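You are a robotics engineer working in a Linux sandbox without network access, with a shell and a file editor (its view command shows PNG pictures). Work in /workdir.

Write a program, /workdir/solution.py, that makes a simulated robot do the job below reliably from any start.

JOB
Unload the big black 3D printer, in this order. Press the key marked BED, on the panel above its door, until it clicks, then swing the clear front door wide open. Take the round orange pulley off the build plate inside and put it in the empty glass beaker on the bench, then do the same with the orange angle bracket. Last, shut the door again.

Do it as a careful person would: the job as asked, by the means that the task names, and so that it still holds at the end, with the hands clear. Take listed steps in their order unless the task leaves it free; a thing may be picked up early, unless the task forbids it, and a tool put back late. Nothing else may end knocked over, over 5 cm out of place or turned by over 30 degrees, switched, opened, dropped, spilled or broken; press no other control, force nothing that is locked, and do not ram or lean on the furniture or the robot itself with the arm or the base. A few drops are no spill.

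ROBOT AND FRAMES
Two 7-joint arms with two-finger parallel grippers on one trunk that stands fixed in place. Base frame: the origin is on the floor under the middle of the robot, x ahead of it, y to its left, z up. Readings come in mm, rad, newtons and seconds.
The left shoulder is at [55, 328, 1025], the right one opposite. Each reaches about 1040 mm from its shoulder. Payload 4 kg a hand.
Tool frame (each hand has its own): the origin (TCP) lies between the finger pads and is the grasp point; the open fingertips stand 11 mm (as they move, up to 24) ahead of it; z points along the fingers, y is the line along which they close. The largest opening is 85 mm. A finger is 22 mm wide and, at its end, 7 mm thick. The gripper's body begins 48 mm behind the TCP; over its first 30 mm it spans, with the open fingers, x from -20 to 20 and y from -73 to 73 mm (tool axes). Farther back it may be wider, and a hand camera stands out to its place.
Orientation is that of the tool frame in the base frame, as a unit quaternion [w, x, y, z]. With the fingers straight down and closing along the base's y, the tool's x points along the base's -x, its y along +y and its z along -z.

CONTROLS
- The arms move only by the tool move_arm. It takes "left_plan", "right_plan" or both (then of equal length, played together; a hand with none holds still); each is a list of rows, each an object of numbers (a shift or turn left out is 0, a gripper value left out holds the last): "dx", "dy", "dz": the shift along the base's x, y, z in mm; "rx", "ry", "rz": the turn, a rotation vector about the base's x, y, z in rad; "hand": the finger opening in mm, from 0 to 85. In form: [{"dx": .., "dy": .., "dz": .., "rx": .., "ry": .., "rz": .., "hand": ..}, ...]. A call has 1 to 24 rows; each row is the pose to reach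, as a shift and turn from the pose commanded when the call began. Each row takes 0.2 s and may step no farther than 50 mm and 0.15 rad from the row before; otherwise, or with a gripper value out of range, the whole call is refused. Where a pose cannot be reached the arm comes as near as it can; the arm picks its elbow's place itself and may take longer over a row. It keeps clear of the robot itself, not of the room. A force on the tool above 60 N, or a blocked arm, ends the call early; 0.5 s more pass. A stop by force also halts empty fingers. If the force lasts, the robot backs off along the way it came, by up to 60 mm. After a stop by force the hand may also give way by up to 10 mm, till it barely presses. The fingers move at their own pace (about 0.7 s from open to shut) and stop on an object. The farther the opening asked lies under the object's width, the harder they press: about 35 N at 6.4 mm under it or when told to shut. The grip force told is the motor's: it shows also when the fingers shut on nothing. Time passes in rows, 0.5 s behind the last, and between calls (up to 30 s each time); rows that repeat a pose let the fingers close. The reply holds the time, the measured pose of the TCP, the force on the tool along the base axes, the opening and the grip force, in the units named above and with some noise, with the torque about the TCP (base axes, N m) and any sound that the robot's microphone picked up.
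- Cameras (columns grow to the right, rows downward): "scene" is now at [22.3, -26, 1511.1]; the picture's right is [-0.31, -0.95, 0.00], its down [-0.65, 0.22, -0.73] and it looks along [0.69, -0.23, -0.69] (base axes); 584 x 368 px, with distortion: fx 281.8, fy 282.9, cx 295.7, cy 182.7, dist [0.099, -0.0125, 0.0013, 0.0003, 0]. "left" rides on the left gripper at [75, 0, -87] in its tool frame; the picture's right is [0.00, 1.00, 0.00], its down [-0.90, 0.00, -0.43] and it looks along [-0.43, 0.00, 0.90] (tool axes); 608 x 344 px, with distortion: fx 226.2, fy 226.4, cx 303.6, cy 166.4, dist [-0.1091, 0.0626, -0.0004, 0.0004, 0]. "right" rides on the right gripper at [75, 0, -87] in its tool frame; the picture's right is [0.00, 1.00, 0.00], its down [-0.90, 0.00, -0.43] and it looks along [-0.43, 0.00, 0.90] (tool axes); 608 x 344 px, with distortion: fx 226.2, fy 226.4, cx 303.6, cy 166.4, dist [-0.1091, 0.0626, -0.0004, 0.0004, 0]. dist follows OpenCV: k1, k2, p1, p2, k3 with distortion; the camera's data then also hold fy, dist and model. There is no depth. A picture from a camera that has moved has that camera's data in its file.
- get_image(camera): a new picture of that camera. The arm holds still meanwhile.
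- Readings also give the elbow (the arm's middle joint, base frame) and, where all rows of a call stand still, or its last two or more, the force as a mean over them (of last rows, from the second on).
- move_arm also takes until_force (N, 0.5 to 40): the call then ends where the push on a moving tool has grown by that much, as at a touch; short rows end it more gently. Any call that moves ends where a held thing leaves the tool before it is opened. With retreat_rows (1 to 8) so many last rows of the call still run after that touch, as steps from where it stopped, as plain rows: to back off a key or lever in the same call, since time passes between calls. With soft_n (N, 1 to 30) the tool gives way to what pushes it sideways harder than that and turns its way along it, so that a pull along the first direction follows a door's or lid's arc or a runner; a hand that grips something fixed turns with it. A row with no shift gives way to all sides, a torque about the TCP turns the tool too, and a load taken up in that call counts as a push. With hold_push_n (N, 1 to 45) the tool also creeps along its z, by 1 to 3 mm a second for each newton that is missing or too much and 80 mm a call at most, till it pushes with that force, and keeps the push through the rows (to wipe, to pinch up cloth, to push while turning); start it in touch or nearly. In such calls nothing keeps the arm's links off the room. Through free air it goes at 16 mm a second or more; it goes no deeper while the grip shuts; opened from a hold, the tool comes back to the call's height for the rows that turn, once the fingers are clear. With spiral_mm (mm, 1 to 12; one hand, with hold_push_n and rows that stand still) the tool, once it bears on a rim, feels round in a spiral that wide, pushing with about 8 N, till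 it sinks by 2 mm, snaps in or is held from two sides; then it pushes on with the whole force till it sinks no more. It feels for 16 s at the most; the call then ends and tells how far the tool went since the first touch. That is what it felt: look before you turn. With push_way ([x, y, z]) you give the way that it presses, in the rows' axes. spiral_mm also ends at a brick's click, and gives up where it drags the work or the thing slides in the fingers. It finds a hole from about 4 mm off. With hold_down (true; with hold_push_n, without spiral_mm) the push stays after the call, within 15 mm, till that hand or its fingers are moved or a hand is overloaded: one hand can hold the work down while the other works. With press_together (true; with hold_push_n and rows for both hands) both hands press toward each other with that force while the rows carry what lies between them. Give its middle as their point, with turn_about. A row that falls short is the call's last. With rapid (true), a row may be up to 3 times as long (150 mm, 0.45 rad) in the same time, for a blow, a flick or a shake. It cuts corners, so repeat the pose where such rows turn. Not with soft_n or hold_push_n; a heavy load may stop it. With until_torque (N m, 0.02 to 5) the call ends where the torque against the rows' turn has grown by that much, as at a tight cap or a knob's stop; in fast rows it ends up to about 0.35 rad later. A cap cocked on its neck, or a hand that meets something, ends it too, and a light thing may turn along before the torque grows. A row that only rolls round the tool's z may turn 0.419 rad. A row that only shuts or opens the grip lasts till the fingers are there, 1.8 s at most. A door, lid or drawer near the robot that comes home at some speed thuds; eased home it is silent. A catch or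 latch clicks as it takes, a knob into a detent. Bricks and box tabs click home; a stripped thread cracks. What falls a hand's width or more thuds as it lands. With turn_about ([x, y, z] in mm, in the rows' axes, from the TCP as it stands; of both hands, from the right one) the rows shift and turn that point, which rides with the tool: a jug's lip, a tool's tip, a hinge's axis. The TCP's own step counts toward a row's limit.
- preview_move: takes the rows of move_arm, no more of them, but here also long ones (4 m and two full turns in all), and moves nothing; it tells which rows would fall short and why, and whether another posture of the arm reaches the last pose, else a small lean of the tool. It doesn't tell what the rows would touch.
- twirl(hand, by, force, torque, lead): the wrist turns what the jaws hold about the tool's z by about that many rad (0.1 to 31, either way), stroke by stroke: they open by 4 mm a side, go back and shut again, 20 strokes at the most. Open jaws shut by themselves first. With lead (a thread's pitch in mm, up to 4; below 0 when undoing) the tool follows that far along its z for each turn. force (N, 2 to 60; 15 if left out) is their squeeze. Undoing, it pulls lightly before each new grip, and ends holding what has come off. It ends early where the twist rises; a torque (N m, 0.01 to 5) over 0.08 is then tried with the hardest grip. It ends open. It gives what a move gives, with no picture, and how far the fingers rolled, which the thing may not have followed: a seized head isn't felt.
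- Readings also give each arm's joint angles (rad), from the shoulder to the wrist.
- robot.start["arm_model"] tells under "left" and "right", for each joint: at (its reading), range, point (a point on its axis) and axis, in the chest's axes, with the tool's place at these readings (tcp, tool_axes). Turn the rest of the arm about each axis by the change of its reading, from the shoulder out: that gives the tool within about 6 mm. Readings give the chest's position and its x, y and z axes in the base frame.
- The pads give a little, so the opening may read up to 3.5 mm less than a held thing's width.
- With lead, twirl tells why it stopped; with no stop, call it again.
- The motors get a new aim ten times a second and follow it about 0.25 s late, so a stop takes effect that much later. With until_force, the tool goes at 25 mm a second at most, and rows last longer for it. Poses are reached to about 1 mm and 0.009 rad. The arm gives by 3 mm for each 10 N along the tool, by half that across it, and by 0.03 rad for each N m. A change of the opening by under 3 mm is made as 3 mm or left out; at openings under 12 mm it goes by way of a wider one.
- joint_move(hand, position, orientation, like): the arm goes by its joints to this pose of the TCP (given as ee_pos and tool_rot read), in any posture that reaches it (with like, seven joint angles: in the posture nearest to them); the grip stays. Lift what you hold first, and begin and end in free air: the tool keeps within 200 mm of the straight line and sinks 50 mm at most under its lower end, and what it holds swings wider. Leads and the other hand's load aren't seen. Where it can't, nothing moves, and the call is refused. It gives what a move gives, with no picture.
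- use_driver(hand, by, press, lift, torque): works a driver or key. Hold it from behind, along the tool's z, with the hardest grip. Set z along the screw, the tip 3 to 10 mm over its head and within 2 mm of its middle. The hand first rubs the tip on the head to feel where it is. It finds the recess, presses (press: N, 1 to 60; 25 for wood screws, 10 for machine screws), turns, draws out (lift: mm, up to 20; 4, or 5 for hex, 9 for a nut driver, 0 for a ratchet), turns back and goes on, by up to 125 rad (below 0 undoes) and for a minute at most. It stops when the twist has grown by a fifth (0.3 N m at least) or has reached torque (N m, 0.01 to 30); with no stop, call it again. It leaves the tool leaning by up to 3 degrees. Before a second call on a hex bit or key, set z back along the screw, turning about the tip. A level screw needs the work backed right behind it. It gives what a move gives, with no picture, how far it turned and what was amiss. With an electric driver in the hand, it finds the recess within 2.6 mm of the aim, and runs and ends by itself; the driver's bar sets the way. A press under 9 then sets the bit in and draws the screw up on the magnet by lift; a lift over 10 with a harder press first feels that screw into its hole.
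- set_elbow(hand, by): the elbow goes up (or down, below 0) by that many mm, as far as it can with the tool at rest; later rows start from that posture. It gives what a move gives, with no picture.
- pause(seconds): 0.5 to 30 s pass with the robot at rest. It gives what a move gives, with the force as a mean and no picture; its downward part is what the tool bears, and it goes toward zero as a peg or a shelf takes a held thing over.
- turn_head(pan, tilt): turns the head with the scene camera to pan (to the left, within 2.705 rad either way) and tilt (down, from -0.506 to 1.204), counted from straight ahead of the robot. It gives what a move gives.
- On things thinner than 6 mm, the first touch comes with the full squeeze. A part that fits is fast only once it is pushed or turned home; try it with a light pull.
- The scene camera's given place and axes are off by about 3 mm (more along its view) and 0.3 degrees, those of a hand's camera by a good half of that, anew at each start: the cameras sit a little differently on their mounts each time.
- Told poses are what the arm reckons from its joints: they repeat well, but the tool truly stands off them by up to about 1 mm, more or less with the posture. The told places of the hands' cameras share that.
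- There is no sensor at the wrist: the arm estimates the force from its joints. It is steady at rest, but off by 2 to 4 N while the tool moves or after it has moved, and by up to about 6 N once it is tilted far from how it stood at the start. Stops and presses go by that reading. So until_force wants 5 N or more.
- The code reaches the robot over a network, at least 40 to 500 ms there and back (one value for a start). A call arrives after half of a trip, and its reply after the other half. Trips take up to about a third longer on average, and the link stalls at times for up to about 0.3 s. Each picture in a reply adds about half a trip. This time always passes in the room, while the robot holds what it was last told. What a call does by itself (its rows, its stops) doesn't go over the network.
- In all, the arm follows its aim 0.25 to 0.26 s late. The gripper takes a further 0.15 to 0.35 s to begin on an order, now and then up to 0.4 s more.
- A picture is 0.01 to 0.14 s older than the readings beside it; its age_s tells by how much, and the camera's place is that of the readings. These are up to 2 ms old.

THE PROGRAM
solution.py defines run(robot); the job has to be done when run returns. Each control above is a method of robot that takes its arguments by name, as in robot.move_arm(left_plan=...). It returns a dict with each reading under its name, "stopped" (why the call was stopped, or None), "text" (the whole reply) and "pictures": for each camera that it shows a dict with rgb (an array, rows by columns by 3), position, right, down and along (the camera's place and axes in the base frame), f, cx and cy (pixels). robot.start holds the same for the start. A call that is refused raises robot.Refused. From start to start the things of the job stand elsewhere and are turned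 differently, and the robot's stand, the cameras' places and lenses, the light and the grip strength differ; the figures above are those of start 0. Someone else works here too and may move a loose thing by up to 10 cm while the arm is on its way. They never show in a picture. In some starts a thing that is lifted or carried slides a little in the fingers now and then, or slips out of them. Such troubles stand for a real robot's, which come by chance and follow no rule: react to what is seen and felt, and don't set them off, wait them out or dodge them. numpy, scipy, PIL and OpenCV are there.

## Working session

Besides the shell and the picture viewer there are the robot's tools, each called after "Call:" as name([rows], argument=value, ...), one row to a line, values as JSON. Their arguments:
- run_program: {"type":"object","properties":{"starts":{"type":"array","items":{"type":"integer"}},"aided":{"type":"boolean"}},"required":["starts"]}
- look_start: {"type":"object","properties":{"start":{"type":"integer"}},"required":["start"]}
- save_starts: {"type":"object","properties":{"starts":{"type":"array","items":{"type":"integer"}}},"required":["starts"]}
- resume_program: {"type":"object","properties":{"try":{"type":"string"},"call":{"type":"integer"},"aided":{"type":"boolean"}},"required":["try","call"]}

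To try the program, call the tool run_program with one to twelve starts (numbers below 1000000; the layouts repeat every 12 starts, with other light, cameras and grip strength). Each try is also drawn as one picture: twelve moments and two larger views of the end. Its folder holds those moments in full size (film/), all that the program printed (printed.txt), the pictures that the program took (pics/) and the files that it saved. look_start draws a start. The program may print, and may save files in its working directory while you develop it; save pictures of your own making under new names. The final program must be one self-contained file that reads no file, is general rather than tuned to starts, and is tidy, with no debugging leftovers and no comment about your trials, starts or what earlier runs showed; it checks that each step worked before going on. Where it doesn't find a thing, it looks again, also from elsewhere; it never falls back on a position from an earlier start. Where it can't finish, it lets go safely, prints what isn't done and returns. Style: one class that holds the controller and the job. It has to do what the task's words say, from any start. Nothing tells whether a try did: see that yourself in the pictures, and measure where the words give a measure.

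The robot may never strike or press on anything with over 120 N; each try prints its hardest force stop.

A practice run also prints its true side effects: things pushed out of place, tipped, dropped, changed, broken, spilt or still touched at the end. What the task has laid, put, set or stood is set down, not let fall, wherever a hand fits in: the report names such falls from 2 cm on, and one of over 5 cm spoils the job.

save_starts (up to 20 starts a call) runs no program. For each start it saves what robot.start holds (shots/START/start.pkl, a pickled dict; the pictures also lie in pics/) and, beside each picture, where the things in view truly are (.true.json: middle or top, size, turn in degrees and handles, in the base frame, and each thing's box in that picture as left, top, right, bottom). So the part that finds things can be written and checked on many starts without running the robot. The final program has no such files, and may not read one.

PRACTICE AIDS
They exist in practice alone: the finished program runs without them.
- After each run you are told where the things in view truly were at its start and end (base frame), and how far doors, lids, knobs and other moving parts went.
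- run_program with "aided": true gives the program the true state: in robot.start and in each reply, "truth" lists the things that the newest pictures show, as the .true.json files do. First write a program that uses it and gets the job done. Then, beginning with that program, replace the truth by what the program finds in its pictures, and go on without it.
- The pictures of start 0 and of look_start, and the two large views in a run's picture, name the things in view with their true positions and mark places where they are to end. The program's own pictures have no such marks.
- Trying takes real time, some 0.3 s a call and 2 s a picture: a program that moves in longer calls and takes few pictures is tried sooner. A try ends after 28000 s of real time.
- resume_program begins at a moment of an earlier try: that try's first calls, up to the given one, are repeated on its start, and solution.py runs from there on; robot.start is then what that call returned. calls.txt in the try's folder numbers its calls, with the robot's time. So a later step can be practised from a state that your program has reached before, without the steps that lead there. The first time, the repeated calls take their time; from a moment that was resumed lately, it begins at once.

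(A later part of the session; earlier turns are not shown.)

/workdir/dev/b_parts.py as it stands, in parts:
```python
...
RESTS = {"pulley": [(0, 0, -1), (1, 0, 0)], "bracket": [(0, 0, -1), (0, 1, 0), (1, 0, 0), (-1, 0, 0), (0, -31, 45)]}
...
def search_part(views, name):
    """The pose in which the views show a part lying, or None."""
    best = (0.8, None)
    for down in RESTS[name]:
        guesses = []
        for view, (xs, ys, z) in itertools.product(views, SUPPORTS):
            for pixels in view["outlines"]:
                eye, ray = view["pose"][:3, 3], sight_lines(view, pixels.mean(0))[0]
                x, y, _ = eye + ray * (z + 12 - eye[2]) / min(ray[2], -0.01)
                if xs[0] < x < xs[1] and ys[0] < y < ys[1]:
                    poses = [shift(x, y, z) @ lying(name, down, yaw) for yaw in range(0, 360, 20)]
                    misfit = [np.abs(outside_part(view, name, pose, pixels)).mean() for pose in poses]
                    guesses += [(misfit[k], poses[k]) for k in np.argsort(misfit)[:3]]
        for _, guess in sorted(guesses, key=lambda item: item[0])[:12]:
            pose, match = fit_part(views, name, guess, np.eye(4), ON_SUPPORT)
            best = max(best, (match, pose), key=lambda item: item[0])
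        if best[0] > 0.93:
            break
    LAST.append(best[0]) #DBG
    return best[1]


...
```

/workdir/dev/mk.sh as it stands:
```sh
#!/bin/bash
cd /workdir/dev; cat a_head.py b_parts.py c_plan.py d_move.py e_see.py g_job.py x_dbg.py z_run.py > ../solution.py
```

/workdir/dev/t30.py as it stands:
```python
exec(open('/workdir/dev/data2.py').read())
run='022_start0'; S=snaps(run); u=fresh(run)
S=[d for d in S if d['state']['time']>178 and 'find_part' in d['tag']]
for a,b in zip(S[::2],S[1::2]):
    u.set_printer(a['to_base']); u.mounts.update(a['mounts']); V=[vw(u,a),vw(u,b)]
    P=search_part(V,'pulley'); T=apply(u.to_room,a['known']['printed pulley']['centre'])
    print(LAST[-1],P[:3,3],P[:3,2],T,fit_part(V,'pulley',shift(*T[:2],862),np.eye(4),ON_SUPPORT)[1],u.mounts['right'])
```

View /workdir/pics/a.png

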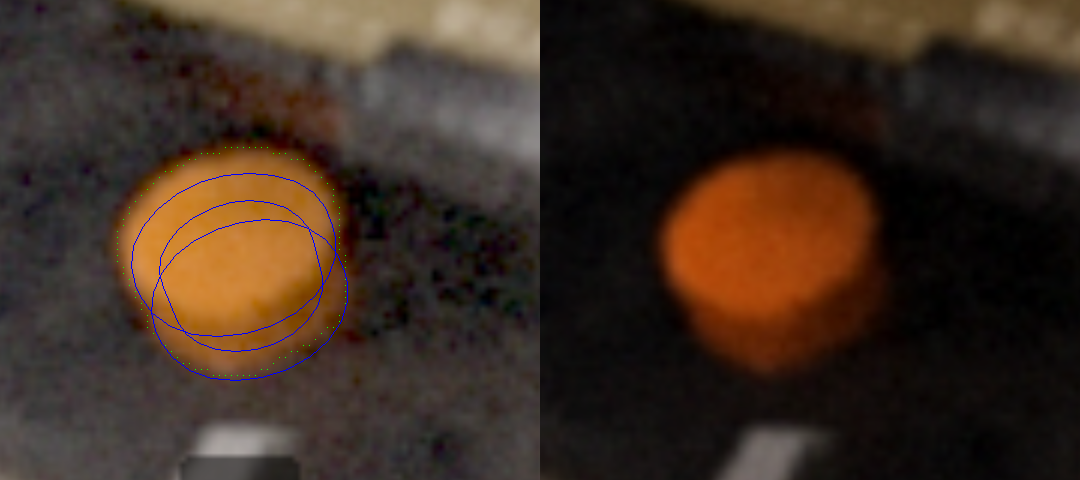

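```bash
cd /workdir/dev; python - <<'E'
def sub(f,a,b):
    s=open(f).read(); assert s.count(a)==1,(f,a,s.count(a)); open(f,'w').write(s.replace(a,b))
sub('b_parts.py','''    """The pose in which the views show a part lying, or None."""
    best = (0.8, None)
    for down in RESTS[name]:
        guesses = []
''','''    """The pose in which the views show a part lying, or None. In doubt, it lies as it was printed."""
    best = (0.8, None)
    for down in RESTS[name]:
        guesses, doubt = [], 0.08 * (down != RESTS[name][0])
''')
sub('b_parts.py','best = max(best, (match, pose), key','best = max(best, (match - doubt, pose), key')
E
python t30.py | cut -c1-100; ./mk.sh
```

```text
0.8502203856749311 [  65.49 -126.22  862.  ] [0. 0. 1.] [  64.72 -126.78  872.  ] 0.8518548880351942
0.8722368421052631 [  64.3  -125.01  862.  ] [0. 0. 1.] [  64.72 -126.78  872.  ] 0.8727631578947368
0.8953131190818557 [  82.44 -183.76  862.  ] [0. 0. 1.] [  83.84 -184.74  872.  ] 0.8937167203889373
0.8930110808238483 [  83.3  -183.77  862.  ] [0. 0. 1.] [  83.84 -184.74  872.  ] 0.8925692136579537
0.8854358318001226 [  82.84 -183.23  862.  ] [0. 0. 1.] [  83.84 -184.74  872.  ] 0.8841406940760389
```

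Call:
run_program(starts=[120,121,122,123,124,125,126,127,128,129,130,131])

```text
start 120: the program ran to its end; ended at 420 s after 244 calls; force stops 0; side effects: none; picture: runs/023_start120/film.png
truly, at the start (base frame, mm): printer bed key middle [529.0, -367.0, 1213.0], slid to -0.0 (shut 0.0, open 2.0); printer door middle [535.0, -395.0, 1013.0], turned to 0.0 degrees (shut 0.0, open 115.0); printed pulley middle [670.0, -350.0, 924.0], turned -90.0 degrees; lab beaker middle [633.0, -57.0, 857.0], turned 9.0 degrees; printed bracket middle [670.0, -440.0, 931.0], turned -90.0 degrees; printer heat key middle [529.0, -344.0, 1213.0], slid to -0.0 (shut 0.0, open 2.0); printer model key middle [529.0, -321.0, 1213.0], slid to -0.0 (shut 0.0, open 2.0); lamp pouch middle [556.0, 448.0, 823.0], turned -48.0 degrees; fan pouch middle [620.0, 329.0, 836.0], turned -60.0 degrees; dial pouch middle [620.0, 310.0, 822.0], turned -52.0 degrees; beeper pouch middle [616.0, 403.0, 822.0], turned -30.0 degrees; build plate middle [719.0, -394.0, 918.0], turned -90.0 degrees; light sensor pouch middle [599.0, 530.0, 822.0], turned -119.0 degrees; push switch pouch middle [662.0, 448.0, 824.0], turned -34.0 degrees; display hand middle [663.0, 82.0, 983.0], turned -90.0 degrees
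truly, at the end (base frame, mm): printer bed key middle [529.0, -367.0, 1213.0], slid to -0.0 (shut 0.0, open 2.0); printer door middle [535.0, -395.0, 1013.0], turned to 0.0 degrees (shut 0.0, open 115.0); lab beaker middle [633.0, -56.0, 857.0], turned 10.0 degrees; printed bracket middle [634.0, -56.0, 851.0], turned 156.0 degrees
truly, parts that move: printer bed key slides from 0 (shut) to 2 (open) mm: -0 at the start, -0 to 1.7 on the way, -0 at the end; printer door turns from 0 (shut) to 115 (open) degrees: 0 at the start, 0 to 110 on the way, 0 at the end; printer heat key slides from 0 (shut) to 2 (open) mm: -0 at the start, -0 to -0 on the way, -0 at the end; printer model key slides from 0 (shut) to 2 (open) mm: -0 at the start, -0 to -0 on the way, -0 at the end; printer lid turns from 0 (shut) to 100 (open) degrees: -0 at the start, -0 to -0 on the way, -0 at the end; printer gantry slides from -80 (shut) to 120 (open) mm: 120 at the start, 120 to 120 on the way, 120 at the end; printer start key slides from 0 (shut) to 2 (open) mm: -0 at the start, -0 to -0 on the way, -0 at the end; printer stop key slides from 0 (shut) to 2 (open) mm: -0 at the start, -0 to -0 on the way, -0 at the end

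start 121: the program ran to its end; ended at 443 s after 211 calls; force stops 0; side effects: none; picture: runs/023_start121/film.png
truly, at the start (base frame, mm): printer bed key middle [729.0, -17.0, 1213.0], slid to -0.0 (shut 0.0, open 2.0); printer door middle [735.0, -45.0, 1013.0], turned to 0.0 degrees (shut 0.0, open 115.0); printed pulley middle [870.0, 0.0, 924.0], turned -90.0 degrees; lab beaker middle [845.0, 284.0, 857.0], turned -85.0 degrees; printed bracket middle [870.0, -90.0, 931.0], turned -90.0 degrees; laminated sign middle [747.0, -560.0, 1144.0], turned -90.0 degrees; printer stop key middle [729.0, -79.0, 1213.0], slid to -0.0 (shut 0.0, open 2.0)
truly, at the end (base frame, mm): printer bed key middle [729.0, -17.0, 1213.0], slid to -0.0 (shut 0.0, open 2.0); printer door middle [735.0, -45.0, 1013.0], turned to -0.0 degrees (shut 0.0, open 115.0); lab beaker middle [845.0, 283.0, 857.0], turned -85.0 degrees; printed bracket middle [847.0, 282.0, 851.0], turned 156.0 degrees
truly, parts that move: printer bed key slides from 0 (shut) to 2 (open) mm: -0 at the start, -0 to 1.7 on the way, -0 at the end; printer door turns from 0 (shut) to 115 (open) degrees: 0 at the start, 0 to 110.2 on the way, -0 at the end; printer stop key slides from 0 (shut) to 2 (open) mm: -0 at the start, -0 to -0 on the way, -0 at the end; printer start key slides from 0 (shut) to 2 (open) mm: -0 at the start, -0 to -0 on the way, -0 at the end; printer heat key slides from 0 (shut) to 2 (open) mm: -0 at the start, -0 to -0 on the way, -0 at the end; printer model key slides from 0 (shut) to 2 (open) mm: -0 at the start, -0 to -0 on the way, -0 at the end; printer lid turns from 0 (shut) to 100 (open) degrees: -0 at the start, -0 to -0 on the way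, -0 at the end; printer gantry slides from -80 (shut) to 120 (open) mm: 120 at the start, 120 to 120 on the way, 120 at the end

start 122: the program ran to its end; ended at 419 s after 215 calls; force stops 0; side effects: none; picture: runs/023_start122/film.png
truly, at the start (base frame, mm): printer bed key middle [679.0, -67.0, 1213.0], slid to -0.0 (shut 0.0, open 2.0); printer door middle [685.0, -95.0, 1013.0], turned to 0.0 degrees (shut 0.0, open 115.0); printed pulley middle [820.0, -50.0, 924.0], turned -90.0 degrees; lab beaker middle [779.0, 232.0, 857.0], turned -92.0 degrees; printed bracket middle [820.0, -140.0, 931.0], turned -90.0 degrees; printer stop key middle [679.0, -129.0, 1213.0], slid to -0.0 (shut 0.0, open 2.0); printer start key middle [679.0, -105.0, 1213.0], slid to -0.0 (shut 0.0, open 2.0); laminated sign middle [697.0, -610.0, 1144.0], turned -90.0 degrees; printer heat key middle [679.0, -44.0, 1213.0], slid to -0.0 (shut 0.0, open 2.0); printer model key middle [679.0, -21.0, 1213.0], slid to -0.0 (shut 0.0, open 2.0)
truly, at the end (base frame, mm): printer bed key middle [679.0, -67.0, 1213.0], slid to -0.0 (shut 0.0, open 2.0); printer door middle [685.0, -95.0, 1013.0], turned to -0.0 degrees (shut 0.0, open 115.0); lab beaker middle [779.0, 232.0, 857.0], turned -92.0 degrees; printed bracket middle [781.0, 230.0, 875.0], turned -170.0 degrees
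truly, parts that move: printer bed key slides from 0 (shut) to 2 (open) mm: -0 at the start, -0 to 1.5 on the way, -0 at the end; printer door turns from 0 (shut) to 115 (open) degrees: 0 at the start, 0 to 110.3 on the way, -0 at the end; printer stop key slides from 0 (shut) to 2 (open) mm: -0 at the start, -0 to -0 on the way, -0 at the end; printer start key slides from 0 (shut) to 2 (open) mm: -0 at the start, -0 to -0 on the way, -0 at the end; printer heat key slides from 0 (shut) to 2 (open) mm: -0 at the start, -0 to -0 on the way, -0 at the end; printer model key slides from 0 (shut) to 2 (open) mm: -0 at the start, -0 to -0 on the way, -0 at the end; printer lid turns from 0 (shut) to 100 (open) degrees: -0 at the start, -0 to -0 on the way, -0 at the end; printer gantry slides from -80 (shut) to 120 (open) mm: 120 at the start, 120 to 120 on the way, 120 at the end

start 123: the program ran to its end; ended at 518 s after 267 calls; force stops 0; side effects: none; picture: runs/023_start123/film.png
truly, at the start (base frame, mm): printer bed key middle [629.0, -17.0, 1213.0], slid to -0.0 (shut 0.0, open 2.0); printer door middle [635.0, -45.0, 1013.0], turned to 0.0 degrees (shut 0.0, open 115.0); printed pulley middle [770.0, 0.0, 924.0], turned -90.0 degrees; lab beaker middle [752.0, 300.0, 857.0], turned -171.0 degrees; printed bracket middle [770.0, -90.0, 931.0], turned -90.0 degrees; laminated sign middle [647.0, -560.0, 1144.0], turned -90.0 degrees; printer stop key middle [629.0, -79.0, 1213.0], slid to -0.0 (shut 0.0, open 2.0); printer start key middle [629.0, -55.0, 1213.0], slid to -0.0 (shut 0.0, open 2.0); card linkage middle [673.0, -529.0, 1271.0], turned -90.0 degrees; printer model key middle [629.0, 29.0, 1213.0], slid to -0.0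 (shut 0.0, open 2.0); printer heat key middle [629.0, 6.0, 1213.0], slid to -0.0 (shut 0.0, open 2.0); display hand lead middle [670.0, 340.0, 805.0]
truly, at the end (base frame, mm): printer bed key middle [629.0, -17.0, 1213.0], slid to -0.0 (shut 0.0, open 2.0); printer door middle [635.0, -45.0, 1013.0], turned to -0.0 degrees (shut 0.0, open 115.0); lab beaker middle [752.0, 301.0, 857.0], turned -171.0 degrees; printed bracket middle [750.0, 297.0, 851.0], turned 172.0 degrees
truly, parts that move: printer bed key slides from 0 (shut) to 2 (open) mm: -0 at the start, -0 to 1.7 on the way, -0 at the end; printer door turns from 0 (shut) to 115 (open) degrees: 0 at the start, 0 to 110.5 on the way, -0 at the end; printer stop key slides from 0 (shut) to 2 (open) mm: -0 at the start, -0 to -0 on the way, -0 at the end; printer start key slides from 0 (shut) to 2 (open) mm: -0 at the start, -0 to -0 on the way, -0 at the end; printer model key slides from 0 (shut) to 2 (open) mm: -0 at the start, -0 to -0 on the way, -0 at the end; printer heat key slides from 0 (shut) to 2 (open) mm: -0 at the start, -0 to -0 on the way, -0 at the end; print head slides from -120 (shut) to 120 (open) mm: 120 at the start, 120 to 120 on the way, 120 at the end; printer lid turns from 0 (shut) to 100 (open) degrees: -0 at the start, -0 to -0 on the way, -0 at the end

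start 124: the program ran to its end; ended at 337 s after 177 calls; force stops 0; side effects: old pulley on the floor; picture: runs/023_start124/film.png
truly, at the start (base frame, mm): printer bed key middle [629.0, -17.0, 1213.0], slid to -0.0 (shut 0.0, open 2.0); printer door middle [635.0, -45.0, 1013.0], turned to 0.0 degrees (shut 0.0, open 115.0); printed pulley middle [770.0, 0.0, 924.0], turned -90.0 degrees; lab beaker middle [736.0, 292.0, 857.0], turned -89.0 degrees; printed bracket middle [770.0, -90.0, 931.0], turned -90.0 degrees; laminated sign middle [647.0, -560.0, 1144.0], turned -90.0 degrees; printer stop key middle [629.0, -79.0, 1213.0], slid to -0.0 (shut 0.0, open 2.0); printer start key middle [629.0, -55.0, 1213.0], slid to -0.0 (shut 0.0, open 2.0); card linkage middle [673.0, -529.0, 1271.0], turned -90.0 degrees; printer model key middle [629.0, 29.0, 1213.0], slid to -0.0 (shut 0.0, open 2.0); printer heat key middle [629.0, 6.0, 1213.0], slid to -0.0 (shut 0.0, open 2.0); display hand lead middle [670.0, 340.0, 805.0]
truly, at the end (base frame, mm): printer bed key middle [629.0, -17.0, 1213.0], slid to -0.0 (shut 0.0, open 2.0); printer door middle [453.0, 204.0, 1013.0], turned to 110.4 degrees (shut 0.0, open 115.0); printed pulley middle [551.0, 1038.0, 10.0], turned -108.0 degrees; lab beaker middle [736.0, 292.0, 857.0], turned -89.0 degrees; printed bracket middle [770.0, -90.0, 931.0], turned -90.0 degrees; printer model key middle [629.0, 29.0, 1213.0], slid to -0.0 (shut 0.0, open 2.0); display hand middle [763.0, 432.0, 983.0], turned -90.0 degrees; display hand lead middle [670.0, 340.0, 805.0]; printer heat key middle [629.0, 6.0, 1213.0], slid to -0.0 (shut 0.0, open 2.0); printer start key middle [629.0, -55.0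, 1213.0], slid to -0.0 (shut 0.0, open 2.0); tied lead hank middle [855.0, 335.0, 824.0], turned -30.0 degrees; printer stop key middle [629.0, -79.0, 1213.0], slid to -0.0 (shut 0.0, open 2.0); build plate middle [819.0, -44.0, 918.0], turned -90.0 degrees; black usb cable middle [647.0, 415.0, 679.0]; light string reel middle [792.0, 572.0, 831.0], turned -90.0 degrees
truly, parts that move: printer bed key slides from 0 (shut) to 2 (open) mm: -0 at the start, -0 to 1.6 on the way, -0 at the end; printer door turns from 0 (shut) to 115 (open) degrees: 0 at the start, 0 to 110.4 on the way, 110.4 at the end; printer stop key slides from 0 (shut) to 2 (open) mm: -0 at the start, -0 to -0 on the way, -0 at the end; printer start key slides from 0 (shut) to 2 (open) mm: -0 at the start, -0 to -0 on the way, -0 at the end; printer model key slides from 0 (shut) to 2 (open) mm: -0 at the start, -0 to -0 on the way, -0 at the end; printer heat key slides from 0 (shut) to 2 (open) mm: -0 at the start, -0 to -0 on the way, -0 at the end; printer lid turns from 0 (shut) to 100 (open) degrees: -0 at the start, -0 to -0 on the way, -0 at the end; printer gantry slides from -80 (shut) to 120 (open) mm: 120 at the start, 120 to 120 on the way, 120 at the end
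Stopped, since the pulley is not to be seen. Not done: put the pulley in the beaker, put the bracket in the beaker, shut the door, draw the arms back.

start 125: the program ran to its end; ended at 369 s after 212 calls; force stops 0; side effects: old bracket on the floor; picture: runs/023_start125/film.png
truly, at the start (base frame, mm): printer bed key middle [679.0, -67.0, 1213.0], slid to -0.0 (shut 0.0, open 2.0); printer door middle [685.0, -95.0, 1013.0], turned to 0.0 degrees (shut 0.0, open 115.0); printed pulley middle [820.0, -50.0, 924.0], turned -90.0 degrees; lab beaker middle [800.0, 247.0, 857.0], turned -173.0 degrees; printed bracket middle [820.0, -140.0, 931.0], turned -90.0 degrees; printer stop key middle [679.0, -129.0, 1213.0], slid to -0.0 (shut 0.0, open 2.0); printer start key middle [679.0, -105.0, 1213.0], slid to -0.0 (shut 0.0, open 2.0); laminated sign middle [697.0, -610.0, 1144.0], turned -90.0 degrees; printer heat key middle [679.0, -44.0, 1213.0], slid to -0.0 (shut 0.0, open 2.0); printer model key middle [679.0, -21.0, 1213.0], slid to -0.0 (shut 0.0, open 2.0)
truly, at the end (base frame, mm): printer bed key middle [679.0, -67.0, 1213.0], slid to -0.0 (shut 0.0, open 2.0); printer door middle [503.0, 155.0, 1013.0], turned to 110.5 degrees (shut 0.0, open 115.0); printed pulley middle [798.0, 243.0, 824.0], turned -75.0 degrees; lab beaker middle [800.0, 247.0, 857.0], turned -173.0 degrees; printer model key middle [679.0, -21.0, 1213.0], slid to -0.0 (shut 0.0, open 2.0); display hand middle [813.0, 382.0, 983.0], turned -90.0 degrees; printer heat key middle [679.0, -44.0, 1213.0], slid to -0.0 (shut 0.0, open 2.0); display hand lead middle [720.0, 290.0, 805.0]; printer start key middle [679.0, -105.0, 1213.0], slid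 to -0.0 (shut 0.0, open 2.0); printer stop key middle [679.0, -129.0, 1213.0], slid to -0.0 (shut 0.0, open 2.0); tied lead hank middle [905.0, 285.0, 824.0], turned -30.0 degrees; build plate middle [869.0, -94.0, 918.0], turned -90.0 degrees; black usb cable middle [697.0, 365.0, 679.0]; light string reel middle [842.0, 522.0, 831.0], turned -90.0 degrees
truly, parts that move: printer bed key slides from 0 (shut) to 2 (open) mm: -0 at the start, -0 to 1.7 on the way, -0 at the end; printer door turns from 0 (shut) to 115 (open) degrees: 0 at the start, 0 to 110.5 on the way, 110.5 at the end; printer stop key slides from 0 (shut) to 2 (open) mm: -0 at the start, -0 to -0 on the way, -0 at the end; printer start key slides from 0 (shut) to 2 (open) mm: -0 at the start, -0 to -0 on the way, -0 at the end; printer heat key slides from 0 (shut) to 2 (open) mm: -0 at the start, -0 to -0 on the way, -0 at the end; printer model key slides from 0 (shut) to 2 (open) mm: -0 at the start, -0 to -0 on the way, -0 at the end; printer lid turns from 0 (shut) to 100 (open) degrees: -0 at the start, -0 to -0 on the way, -0 at the end; printer gantry slides from -80 (shut) to 120 (open) mm: 120 at the start, 120 to 120 on the way, 120 at the end
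Stopped, since the bracket is not to be seen. Not done: put the bracket in the beaker, shut the door, draw the arms back.

start 126: the program ran to its end; ended at 441 s after 243 calls; force stops 0; side effects: none; picture: runs/023_start126/film.png
truly, at the start (base frame, mm): printer bed key middle [633.0, 44.0, 1213.0], slid to -0.0 (shut 0.0, open 2.0); printer door middle [658.0, 28.0, 1013.0], turned to 0.0 degrees (shut 0.0, open 115.0); printed pulley middle [721.0, 156.0, 924.0], turned -45.0 degrees; lab beaker middle [497.0, 333.0, 857.0], turned 34.0 degrees; printed bracket middle [785.0, 92.0, 931.0], turned -45.0 degrees; display hand middle [411.0, 456.0, 983.0], turned -45.0 degrees; display hand light button middle [457.0, 417.0, 827.0], slid to -0.0 (shut 0.0, open 2.0); display hand lead middle [410.0, 326.0, 805.0]; printer model key middle [601.0, 76.0, 1213.0], slid to -0.0 (shut 0.0, open 2.0); tied lead hank middle [544.0, 453.0, 824.0], turned 15.0 degrees; printer heat key middle [617.0, 60.0, 1213.0], slid to -0.0 (shut 0.0, open 2.0); light string reel middle [332.0, 576.0, 831.0], turned -45.0 degrees; printer stop key middle [677.0, 0.0, 1213.0], slid to -0.0 (shut 0.0, open 2.0); printer start key middle [660.0, 17.0, 1213.0], slid to -0.0 (shut 0.0, open 2.0); dial pouch middle [219.0, 586.0, 822.0], turned -7.0 degrees; fan pouch middle [206.0, 600.0, 836.0], turned -15.0 degrees
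truly, at the end (base frame, mm): printer bed key middle [633.0, 44.0, 1213.0], slid to -0.0 (shut 0.0, open 2.0); printer door middle [658.0, 28.0, 1013.0], turned to 0.0 degrees (shut 0.0, open 115.0); lab beaker middle [497.0, 334.0, 857.0], turned 34.0 degrees; printed bracket middle [500.0, 335.0, 851.0], turned -132.0 degrees; lamp pouch middle [76.0, 639.0, 823.0], turned -3.0 degrees; light sensor pouch middle [49.0, 728.0, 822.0], turned -74.0 degrees
truly, parts that move: printer bed key slides from 0 (shut) to 2 (open) mm: -0 at the start, -0 to 2 on the way, -0 at the end; printer door turns from 0 (shut) to 115 (open) degrees: 0 at the start, 0 to 110.2 on the way, 0 at the end; display hand light button slides from 0 (shut) to 2 (open) mm: -0 at the start, -0 to -0 on the way, -0 at the end; printer model key slides from 0 (shut) to 2 (open) mm: -0 at the start, -0 to -0 on the way, -0 at the end; printer heat key slides from 0 (shut) to 2 (open) mm: -0 at the start, -0 to -0 on the way, -0 at the end; printer stop key slides from 0 (shut) to 2 (open) mm: -0 at the start, -0 to -0 on the way, -0 at the end; printer start key slides from 0 (shut) to 2 (open) mm: -0 at the start, -0 to -0 on the way, -0 at the end; printer lid turns from 0 (shut) to 100 (open) degrees: -0 at the start, -0 to -0 on the way, -0 at the end

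start 127: the program ran to its end; ended at 486 s after 261 calls; force stops 0; side effects: none; picture: runs/023_start127/film.png
truly, at the start (base frame, mm): printer bed key middle [579.0, -67.0, 1213.0], slid to -0.0 (shut 0.0, open 2.0); printer door middle [585.0, -95.0, 1013.0], turned to 0.0 degrees (shut 0.0, open 115.0); printed pulley middle [720.0, -50.0, 924.0], turned -90.0 degrees; lab beaker middle [674.0, 233.0, 857.0], turned 82.0 degrees; printed bracket middle [720.0, -140.0, 931.0], turned -90.0 degrees; printer stop key middle [579.0, -129.0, 1213.0], slid to -0.0 (shut 0.0, open 2.0); printer start key middle [579.0, -105.0, 1213.0], slid to -0.0 (shut 0.0, open 2.0); laminated sign middle [597.0, -610.0, 1144.0], turned -90.0 degrees; printer heat key middle [579.0, -44.0, 1213.0], slid to -0.0 (shut 0.0, open 2.0); printer model key middle [579.0, -21.0, 1213.0], slid to -0.0 (shut 0.0, open 2.0); display hand middle [713.0, 382.0, 983.0], turned -90.0 degrees; display hand lead middle [620.0, 290.0, 805.0]; front linkage arm middle [621.0, -667.0, 1269.0], turned to -0.0 degrees (shut -90.0, open 90.0)
truly, at the end (base frame, mm): printer bed key middle [579.0, -67.0, 1213.0], slid to -0.0 (shut 0.0, open 2.0); printer door middle [585.0, -95.0, 1013.0], turned to 0.0 degrees (shut 0.0, open 115.0); lab beaker middle [674.0, 233.0, 857.0], turned 82.0 degrees; printed bracket middle [673.0, 233.0, 851.0], turned 173.0 degrees
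truly, parts that move: printer bed key slides from 0 (shut) to 2 (open) mm: -0 at the start, -0 to 1.6 on the way, -0 at the end; printer door turns from 0 (shut) to 115 (open) degrees: 0 at the start, 0 to 109.6 on the way, 0 at the end; printer stop key slides from 0 (shut) to 2 (open) mm: -0 at the start, -0 to -0 on the way, -0 at the end; printer start key slides from 0 (shut) to 2 (open) mm: -0 at the start, -0 to -0 on the way, -0 at the end; printer heat key slides from 0 (shut) to 2 (open) mm: -0 at the start, -0 to -0 on the way, -0 at the end; printer model key slides from 0 (shut) to 2 (open) mm: -0 at the start, -0 to -0 on the way, -0 at the end; front linkage arm turns from -90 (shut) to 90 (open) degrees: -0 at the start, -0 to -0 on the way, -0 at the end; rear linkage arm turns from -90 (shut) to 90 (open) degrees: 0 at the start, 0 to 0 on the way, 0 at the end

start 128: the program ran to its end; ended at 481 s after 272 calls; force stops 0; side effects: none; picture: runs/023_start128/film.png
truly, at the start (base frame, mm): printer bed key middle [629.0, -17.0, 1213.0], slid to -0.0 (shut 0.0, open 2.0); printer door middle [635.0, -45.0, 1013.0], turned to 0.0 degrees (shut 0.0, open 115.0); printed pulley middle [770.0, 0.0, 924.0], turned -90.0 degrees; lab beaker middle [725.0, 287.0, 857.0], turned 172.0 degrees; printed bracket middle [770.0, -90.0, 931.0], turned -90.0 degrees; laminated sign middle [647.0, -560.0, 1144.0], turned -90.0 degrees; printer stop key middle [629.0, -79.0, 1213.0], slid to -0.0 (shut 0.0, open 2.0); printer start key middle [629.0, -55.0, 1213.0], slid to -0.0 (shut 0.0, open 2.0); card linkage middle [673.0, -529.0, 1271.0], turned -90.0 degrees; printer model key middle [629.0, 29.0, 1213.0], slid to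 -0.0 (shut 0.0, open 2.0); printer heat key middle [629.0, 6.0, 1213.0], slid to -0.0 (shut 0.0, open 2.0); display hand lead middle [670.0, 340.0, 805.0]
truly, at the end (base frame, mm): printer bed key middle [629.0, -17.0, 1213.0], slid to -0.0 (shut 0.0, open 2.0); printer door middle [635.0, -45.0, 1013.0], turned to -0.0 degrees (shut 0.0, open 115.0); lab beaker middle [725.0, 287.0, 857.0], turned 172.0 degrees; printed bracket middle [725.0, 289.0, 851.0], turned -127.0 degrees
truly, parts that move: printer bed key slides from 0 (shut) to 2 (open) mm: -0 at the start, -0 to 1.8 on the way, -0 at the end; printer door turns from 0 (shut) to 115 (open) degrees: 0 at the start, 0 to 110.1 on the way, -0 at the end; printer stop key slides from 0 (shut) to 2 (open) mm: -0 at the start, -0 to -0 on the way, -0 at the end; printer start key slides from 0 (shut) to 2 (open) mm: -0 at the start, -0 to -0 on the way, -0 at the end; printer model key slides from 0 (shut) to 2 (open) mm: -0 at the start, -0 to -0 on the way, -0 at the end; printer heat key slides from 0 (shut) to 2 (open) mm: -0 at the start, -0 to -0 on the way, -0 at the end; printer lid turns from 0 (shut) to 100 (open) degrees: -0 at the start, -0 to -0 on the way, -0 at the end; printer gantry slides from -80 (shut) to 120 (open) mm: 120 at the start, 120 to 120 on the way, 120 at the end

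start 129: the program ran to its end; ended at 496 s after 290 calls; force stops 0; side effects: none; picture: runs/023_start129/film.png
truly, at the start (base frame, mm): printer bed key middle [598.0, 150.0, 1213.0], slid to -0.0 (shut 0.0, open 2.0); printer door middle [623.0, 134.0, 1013.0], turned to 0.0 degrees (shut 0.0, open 115.0); printed pulley middle [686.0, 262.0, 924.0], turned -45.0 degrees; lab beaker middle [465.0, 457.0, 857.0], turned -39.0 degrees; printed bracket middle [750.0, 198.0, 931.0], turned -45.0 degrees; printer model key middle [566.0, 182.0, 1213.0], slid to -0.0 (shut 0.0, open 2.0); printer heat key middle [582.0, 166.0, 1213.0], slid to -0.0 (shut 0.0, open 2.0); display hand middle [375.0, 562.0, 983.0], turned -45.0 degrees; display hand lead middle [375.0, 432.0, 805.0]; printer start key middle [625.0, 123.0, 1213.0], slid to -0.0 (shut 0.0, open 2.0); printer stop key middle [642.0, 106.0, 1213.0], slid to -0.0 (shut 0.0, open 2.0); tied lead hank middle [509.0, 559.0, 824.0], turned 15.0 degrees; build plate middle [751.0, 265.0, 918.0], turned -45.0 degrees
truly, at the end (base frame, mm): printer bed key middle [598.0, 150.0, 1213.0], slid to -0.0 (shut 0.0, open 2.0); printer door middle [623.0, 134.0, 1013.0], turned to 0.0 degrees (shut 0.0, open 115.0); lab beaker middle [464.0, 458.0, 857.0], turned -39.0 degrees; printed bracket middle [464.0, 460.0, 851.0], turned -70.0 degrees; fan pouch middle [171.0, 706.0, 836.0], turned -15.0 degrees; lamp pouch middle [41.0, 745.0, 823.0], turned -3.0 degrees; dial pouch middle [184.0, 693.0, 822.0], turned -7.0 degrees; push switch pouch middle [116.0, 820.0, 824.0], turned 11.0 degrees; light sensor pouch middle [14.0, 834.0, 822.0], turned -74.0 degrees; timer pouch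 middle [233.0, 819.0, 836.0], turned -3.0 degrees; light string reel middle [297.0, 682.0, 831.0], turned -45.0 degrees; display hand middle [375.0, 562.0, 983.0], turned -45.0 degrees; motor pack box middle [134.0, 978.0, 880.0], turned -6.0 degrees; tilt sensor pouch middle [130.0, 937.0, 822.0], turned 3.0 degrees
truly, parts that move: printer bed key slides from 0 (shut) to 2 (open) mm: -0 at the start, -0 to 1.5 on the way, -0 at the end; printer door turns from 0 (shut) to 115 (open) degrees: 0 at the start, 0 to 110.2 on the way, 0 at the end; printer model key slides from 0 (shut) to 2 (open) mm: -0 at the start, -0 to -0 on the way, -0 at the end; printer heat key slides from 0 (shut) to 2 (open) mm: -0 at the start, -0 to -0 on the way, -0 at the end; printer start key slides from 0 (shut) to 2 (open) mm: -0 at the start, -0 to -0 on the way, -0 at the end; printer stop key slides from 0 (shut) to 2 (open) mm: -0 at the start, -0 to -0 on the way, -0 at the end; printer lid turns from 0 (shut) to 100 (open) degrees: -0 at the start, -0 to -0 on the way, -0 at the end; printer gantry slides from -80 (shut) to 120 (open) mm: 120 at the start, 120 to 120 on the way, 120 at the end

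start 130: the program ran to its end; ended at 538 s after 306 calls; force stops 0; side effects: none; picture: runs/023_start130/film.png
truly, at the start (base frame, mm): printer bed key middle [598.0, 79.0, 1213.0], slid to -0.0 (shut 0.0, open 2.0); printer door middle [623.0, 64.0, 1013.0], turned to 0.0 degrees (shut 0.0, open 115.0); printed pulley middle [686.0, 191.0, 924.0], turned -45.0 degrees; lab beaker middle [463.0, 375.0, 857.0], turned 81.0 degrees; printed bracket middle [750.0, 127.0, 931.0], turned -45.0 degrees; display hand middle [375.0, 492.0, 983.0], turned -45.0 degrees; printer model key middle [566.0, 112.0, 1213.0], slid to -0.0 (shut 0.0, open 2.0); small usb plug middle [334.0, 449.0, 832.0], turned -45.0 degrees; display hand lead middle [375.0, 361.0, 805.0]; display hand light button middle [422.0, 453.0, 827.0], slid to -0.0 (shut 0.0, open 2.0); printer heat key middle [582.0, 95.0, 1213.0], slid to -0.0 (shut 0.0, open 2.0); tied lead hank middle [509.0, 488.0, 824.0], turned 15.0 degrees; printer start key middle [625.0, 52.0, 1213.0], slid to -0.0 (shut 0.0, open 2.0); printer stop key middle [642.0, 35.0, 1213.0], slid to -0.0 (shut 0.0, open 2.0); light string reel middle [297.0, 611.0, 831.0], turned -45.0 degrees; tied lead hank middle [518.0, 624.0, 824.0], turned -45.0 degrees
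truly, at the end (base frame, mm): printer bed key middle [598.0, 79.0, 1213.0], slid to -0.0 (shut 0.0, open 2.0); printer door middle [623.0, 64.0, 1013.0], turned to 0.0 degrees (shut 0.0, open 115.0); lab beaker middle [463.0, 375.0, 857.0], turned 81.0 degrees; printed bracket middle [462.0, 377.0, 876.0], turned -80.0 degrees; fan pouch middle [171.0, 636.0, 836.0], turned -15.0 degrees; beeper pouch middle [116.0, 685.0, 822.0], turned 15.0 degrees; push switch pouch middle [116.0, 750.0, 824.0], turned 11.0 degrees; dial pouch middle [184.0, 622.0, 822.0], turned -7.0 degrees; timer pouch middle [233.0, 748.0, 836.0], turned -3.0 degrees; motor pack box middle [134.0, 907.0, 880.0], turned -6.0 degrees; servo pouch middle [225.0, 762.0, 822.0], turned -15.0 degrees; light string reel middle [297.0, 611.0, 831.0], turned -45.0 degrees; tilt sensor pouch middle [130.0, 866.0, 822.0], turned 3.0 degrees; display hand middle [375.0, 492.0, 983.0], turned -45.0 degrees; small speaker middle [323.0, 857.0, 843.0], turned -39.0 degrees
truly, parts that move: printer bed key slides from 0 (shut) to 2 (open) mm: -0 at the start, -0 to 1.7 on the way, -0 at the end; printer door turns from 0 (shut) to 115 (open) degrees: 0 at the start, 0 to 110.4 on the way, 0 at the end; printer model key slides from 0 (shut) to 2 (open) mm: -0 at the start, -0 to -0 on the way, -0 at the end; display hand light button slides from 0 (shut) to 2 (open) mm: -0 at the start, -0 to -0 on the way, -0 at the end; printer heat key slides from 0 (shut) to 2 (open) mm: -0 at the start, -0 to -0 on the way, -0 at the end; printer start key slides from 0 (shut) to 2 (open) mm: -0 at the start, -0 to -0 on the way, -0 at the end; printer stop key slides from 0 (shut) to 2 (open) mm: -0 at the start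, -0 to -0 on the way, -0 at the end; printer lid turns from 0 (shut) to 100 (open) degrees: -0 at the start, -0 to -0 on the way, -0 at the end

start 131: the program ran to its end; ended at 394 s after 233 calls; force stops 0; side effects: none; picture: runs/023_start131/film.png
truly, at the start (base frame, mm): printer bed key middle [527.0, 150.0, 1213.0], slid to -0.0 (shut 0.0, open 2.0); printer door middle [552.0, 134.0, 1013.0], turned to 0.0 degrees (shut 0.0, open 115.0); printed pulley middle [615.0, 262.0, 924.0], turned -45.0 degrees; lab beaker middle [400.0, 445.0, 857.0], turned 62.0 degrees; printed bracket middle [679.0, 198.0, 931.0], turned -45.0 degrees; display hand middle [305.0, 562.0, 983.0], turned -45.0 degrees; printer model key middle [495.0, 182.0, 1213.0], slid to -0.0 (shut 0.0, open 2.0); printer heat key middle [511.0, 166.0, 1213.0], slid to -0.0 (shut 0.0, open 2.0); display hand lead middle [304.0, 432.0, 805.0]; tied lead hank middle [438.0, 559.0, 824.0], turned 15.0 degrees; printer start key middle [554.0, 123.0, 1213.0], slid to -0.0 (shut 0.0, open 2.0); light string reel middle [226.0, 682.0, 831.0], turned -45.0 degrees; printer stop key middle [571.0, 106.0, 1213.0], slid to -0.0 (shut 0.0, open 2.0); tied lead hank middle [447.0, 694.0, 824.0], turned -45.0 degrees; build plate middle [681.0, 265.0, 918.0], turned -45.0 degrees; three-d printer middle [741.0, 319.0, 1060.0], turned -45.0 degrees
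truly, at the end (base frame, mm): printer bed key middle [527.0, 150.0, 1213.0], slid to -0.0 (shut 0.0, open 2.0); printer door middle [552.0, 134.0, 1013.0], turned to 0.0 degrees (shut 0.0, open 115.0); printed pulley middle [401.0, 444.0, 824.0], turned -58.0 degrees; lab beaker middle [400.0, 445.0, 857.0], turned 62.0 degrees; printed bracket middle [398.0, 445.0, 851.0], turned -83.0 degrees; fan pouch middle [100.0, 706.0, 836.0], turned -15.0 degrees; dial pouch middle [113.0, 693.0, 822.0], turned -7.0 degrees; display hand middle [305.0, 562.0, 983.0], turned -45.0 degrees; beeper pouch middle [45.0, 756.0, 822.0], turned 15.0 degrees; light string reel middle [226.0, 682.0, 831.0], turned -45.0 degrees; lamp pouch middle [-30.0, 745.0, 823.0], turned -3.0 degrees; push switch pouch middle [46.0, 820.0, 824.0], turned 11.0 degrees; light sensor pouch middle [-57.0, 834.0, 822.0], turned -74.0 degrees; motor pack box middle [63.0, 978.0, 880.0], turned -6.0 degrees; tied lead hank middle [324.0, 808.0, 829.0], turned -15.0 degrees; tilt sensor pouch middle [60.0, 937.0, 822.0], turned 3.0 degrees
truly, parts that move: printer bed key slides from 0 (shut) to 2 (open) mm: -0 at the start, -0 to 1.7 on the way, -0 at the end; printer door turns from 0 (shut) to 115 (open) degrees: 0 at the start, 0 to 110 on the way, 0 at the end; printer model key slides from 0 (shut) to 2 (open) mm: -0 at the start, -0 to -0 on the way, -0 at the end; printer heat key slides from 0 (shut) to 2 (open) mm: -0 at the start, -0 to -0 on the way, -0 at the end; printer start key slides from 0 (shut) to 2 (open) mm: -0 at the start, -0 to -0 on the way, -0 at the end; printer stop key slides from 0 (shut) to 2 (open) mm: -0 at the start, -0 to -0 on the way, -0 at the end; printer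 gantry slides from -80 (shut) to 120 (open) mm: 120 at the start, 120 to 120 on the way, 120 at the end; printer lid turns from 0 (shut) to 100 (open) degrees: -0 at the start, -0 to -0 on the way, -0 at the end
```

```bash
cd /workdir; cat dev/sumup.sh; dev/sumup.sh 023 2>&1 | cut -c1-220 | head -120
```

```text
#!/bin/bash
for d in /workdir/runs/$1_*; do echo "== $(basename $d) $(cat $d/printed.txt | head -3 | cut -c1-150)"; grep -E 'STOP|STRAY|LOST|NOT HELD|GONE|NO STROKE|BEGIN|REFUSED|no route|TOUCHED|MISSED|HOP|ease|approach . 0\.[0-7]|in hand 0\.[0-7]|rim .* 0\.[0-4][0-9]? (err|$)|thud' $d/log.txt | sed 's/  */ /g' | cut -c1-170 | head -${2:-12}; grep gained $d/log.txt | awk '{printf "%s ",$3}'; grep truth $d/log.txt | tail -1 | cut -d'{' -f2 | sed 's/\.0//g'; echo; done | grep -v '^$'
== 023_start120 
[193.3] HOP right [-2.43 0.02 -2.85 1.26 0.29 0.63 -0.22] [ 0.45 -0.01 0.44 -0.02 0.01 0.01 -0.01] 
[273.2] REFUSED right [-1.15 0.2 -1.35 1.32 2.19 0.11 -1.54] [-1.02 0.35 -1.45 1.41 1.84 -0.29 -1.49]
174 1348 711 680 
== 023_start121 
1011 7 897 772 
== 023_start122 
[349.2] BEGIN failed left 4 0.024295886735365757
0 703 810 677 
== 023_start123 
[150.4] HOP right [ 1.01 -0. -0.59 0.59 1.33 1.7 -1.2 ] [-0.38 0.02 -0.41 -0.01 0.04 0.01 0. ] 
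3 246 619 602 
== 023_start124 Stopped, since the pulley is not to be seen. Not done: put the pulley in the beaker, put the bracket in the beaker, shut the door, draw the arms back.
[289.5] HOP STOPPED thud left P[ 36.7 423.1 1273.1] F[-0.8 -1.3 0.1] gap 2.9 gf 2.1 stop stopped (left hand): the held thing left the tool; the commanded pose is now the 
[289.5] BEGIN failed left 1890 0.4588977241670512
[290.9] LOST LOAD left [ 37.26 421.1 1274.1 ]
[290.9] NO STROKE left 1
== 023_start125 Stopped, since the bracket is not to be seen. Not done: put the bracket in the beaker, shut the door, draw the arms back.
[292.4] MOVE STOPPED None left P[ 60.7 -211. 967. ] F[1.8 2.3 1.9] gap 0.0 gf 21.2 stop stopped in row 8 (left hand): the held thing left the tool; the commanded pose is 
[293.9] LOST LOAD left [ 60.87 -210.86 967.1 ]
[293.9] NOT HELD left P[ 60.9 -210.9 967.1] F[1.7 2.1 2. ] gap 0.0 gf 21.5 stop None
[325.0] MOVE STOPPED None thud left P[ 12.8 -217. 974.5] F[1.5 1.7 0.9] gap 0.0 gf 21.1 stop stopped in row 10 (left hand): the held thing left the tool; the commanded po
[325.6] MOVE STOPPED None left P[ 12.8 -217. 974.4] F[1.6 1.6 0.8] gap 0.0 gf 21.3 stop stopped in row 1 (left hand): the held thing left the tool; the commanded pose is 
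[325.6] LOST LOAD left [ 12.78 -217.05 974.4 ]
[325.6] NOT HELD left P[ 12.8 -217. 974.4] F[1.6 1.6 0.8] gap 0.0 gf 21.3 stop stopped in row 1 (left hand): the held thing left the tool; the commanded pose is now the 
1830 21 
== 023_start126 
544 4 486 547 
== 023_start127 
[202.5] approach 0 0.01 [-3.36 4.29] 0.0 None 
78 1343 729 591 
== 023_start128 
189 12 503 501 
== 023_start129 
[270.1] MOVE STOPPED None left P[ 71.3 -211.1 972.8] F[ 2.6 -0.2 0. ] gap 0.0 gf 34.7 stop stopped in row 7 (left hand): the held thing left the tool; the commanded pose 
[271.5] LOST LOAD left [ 71.56 -211.15 972.9 ]
[271.5] NOT HELD left P[ 71.6 -211.1 972.9] F[2.5 0.1 0.2] gap 0.0 gf 34.3 stop None
20 1199 65 401 
== 023_start130 
[287.1] approach 0 0.17 [-1.14 0.47] 0.0 None 
31 735 461 843 
== 023_start131 
[176.7] approach 0 0.28 [0.04 0.23] 0.0 None 
[230.7] in hand 0.75 [0. 0. 0.] [0. 0. 0.] 43.6 
458 1403 255 427 
```

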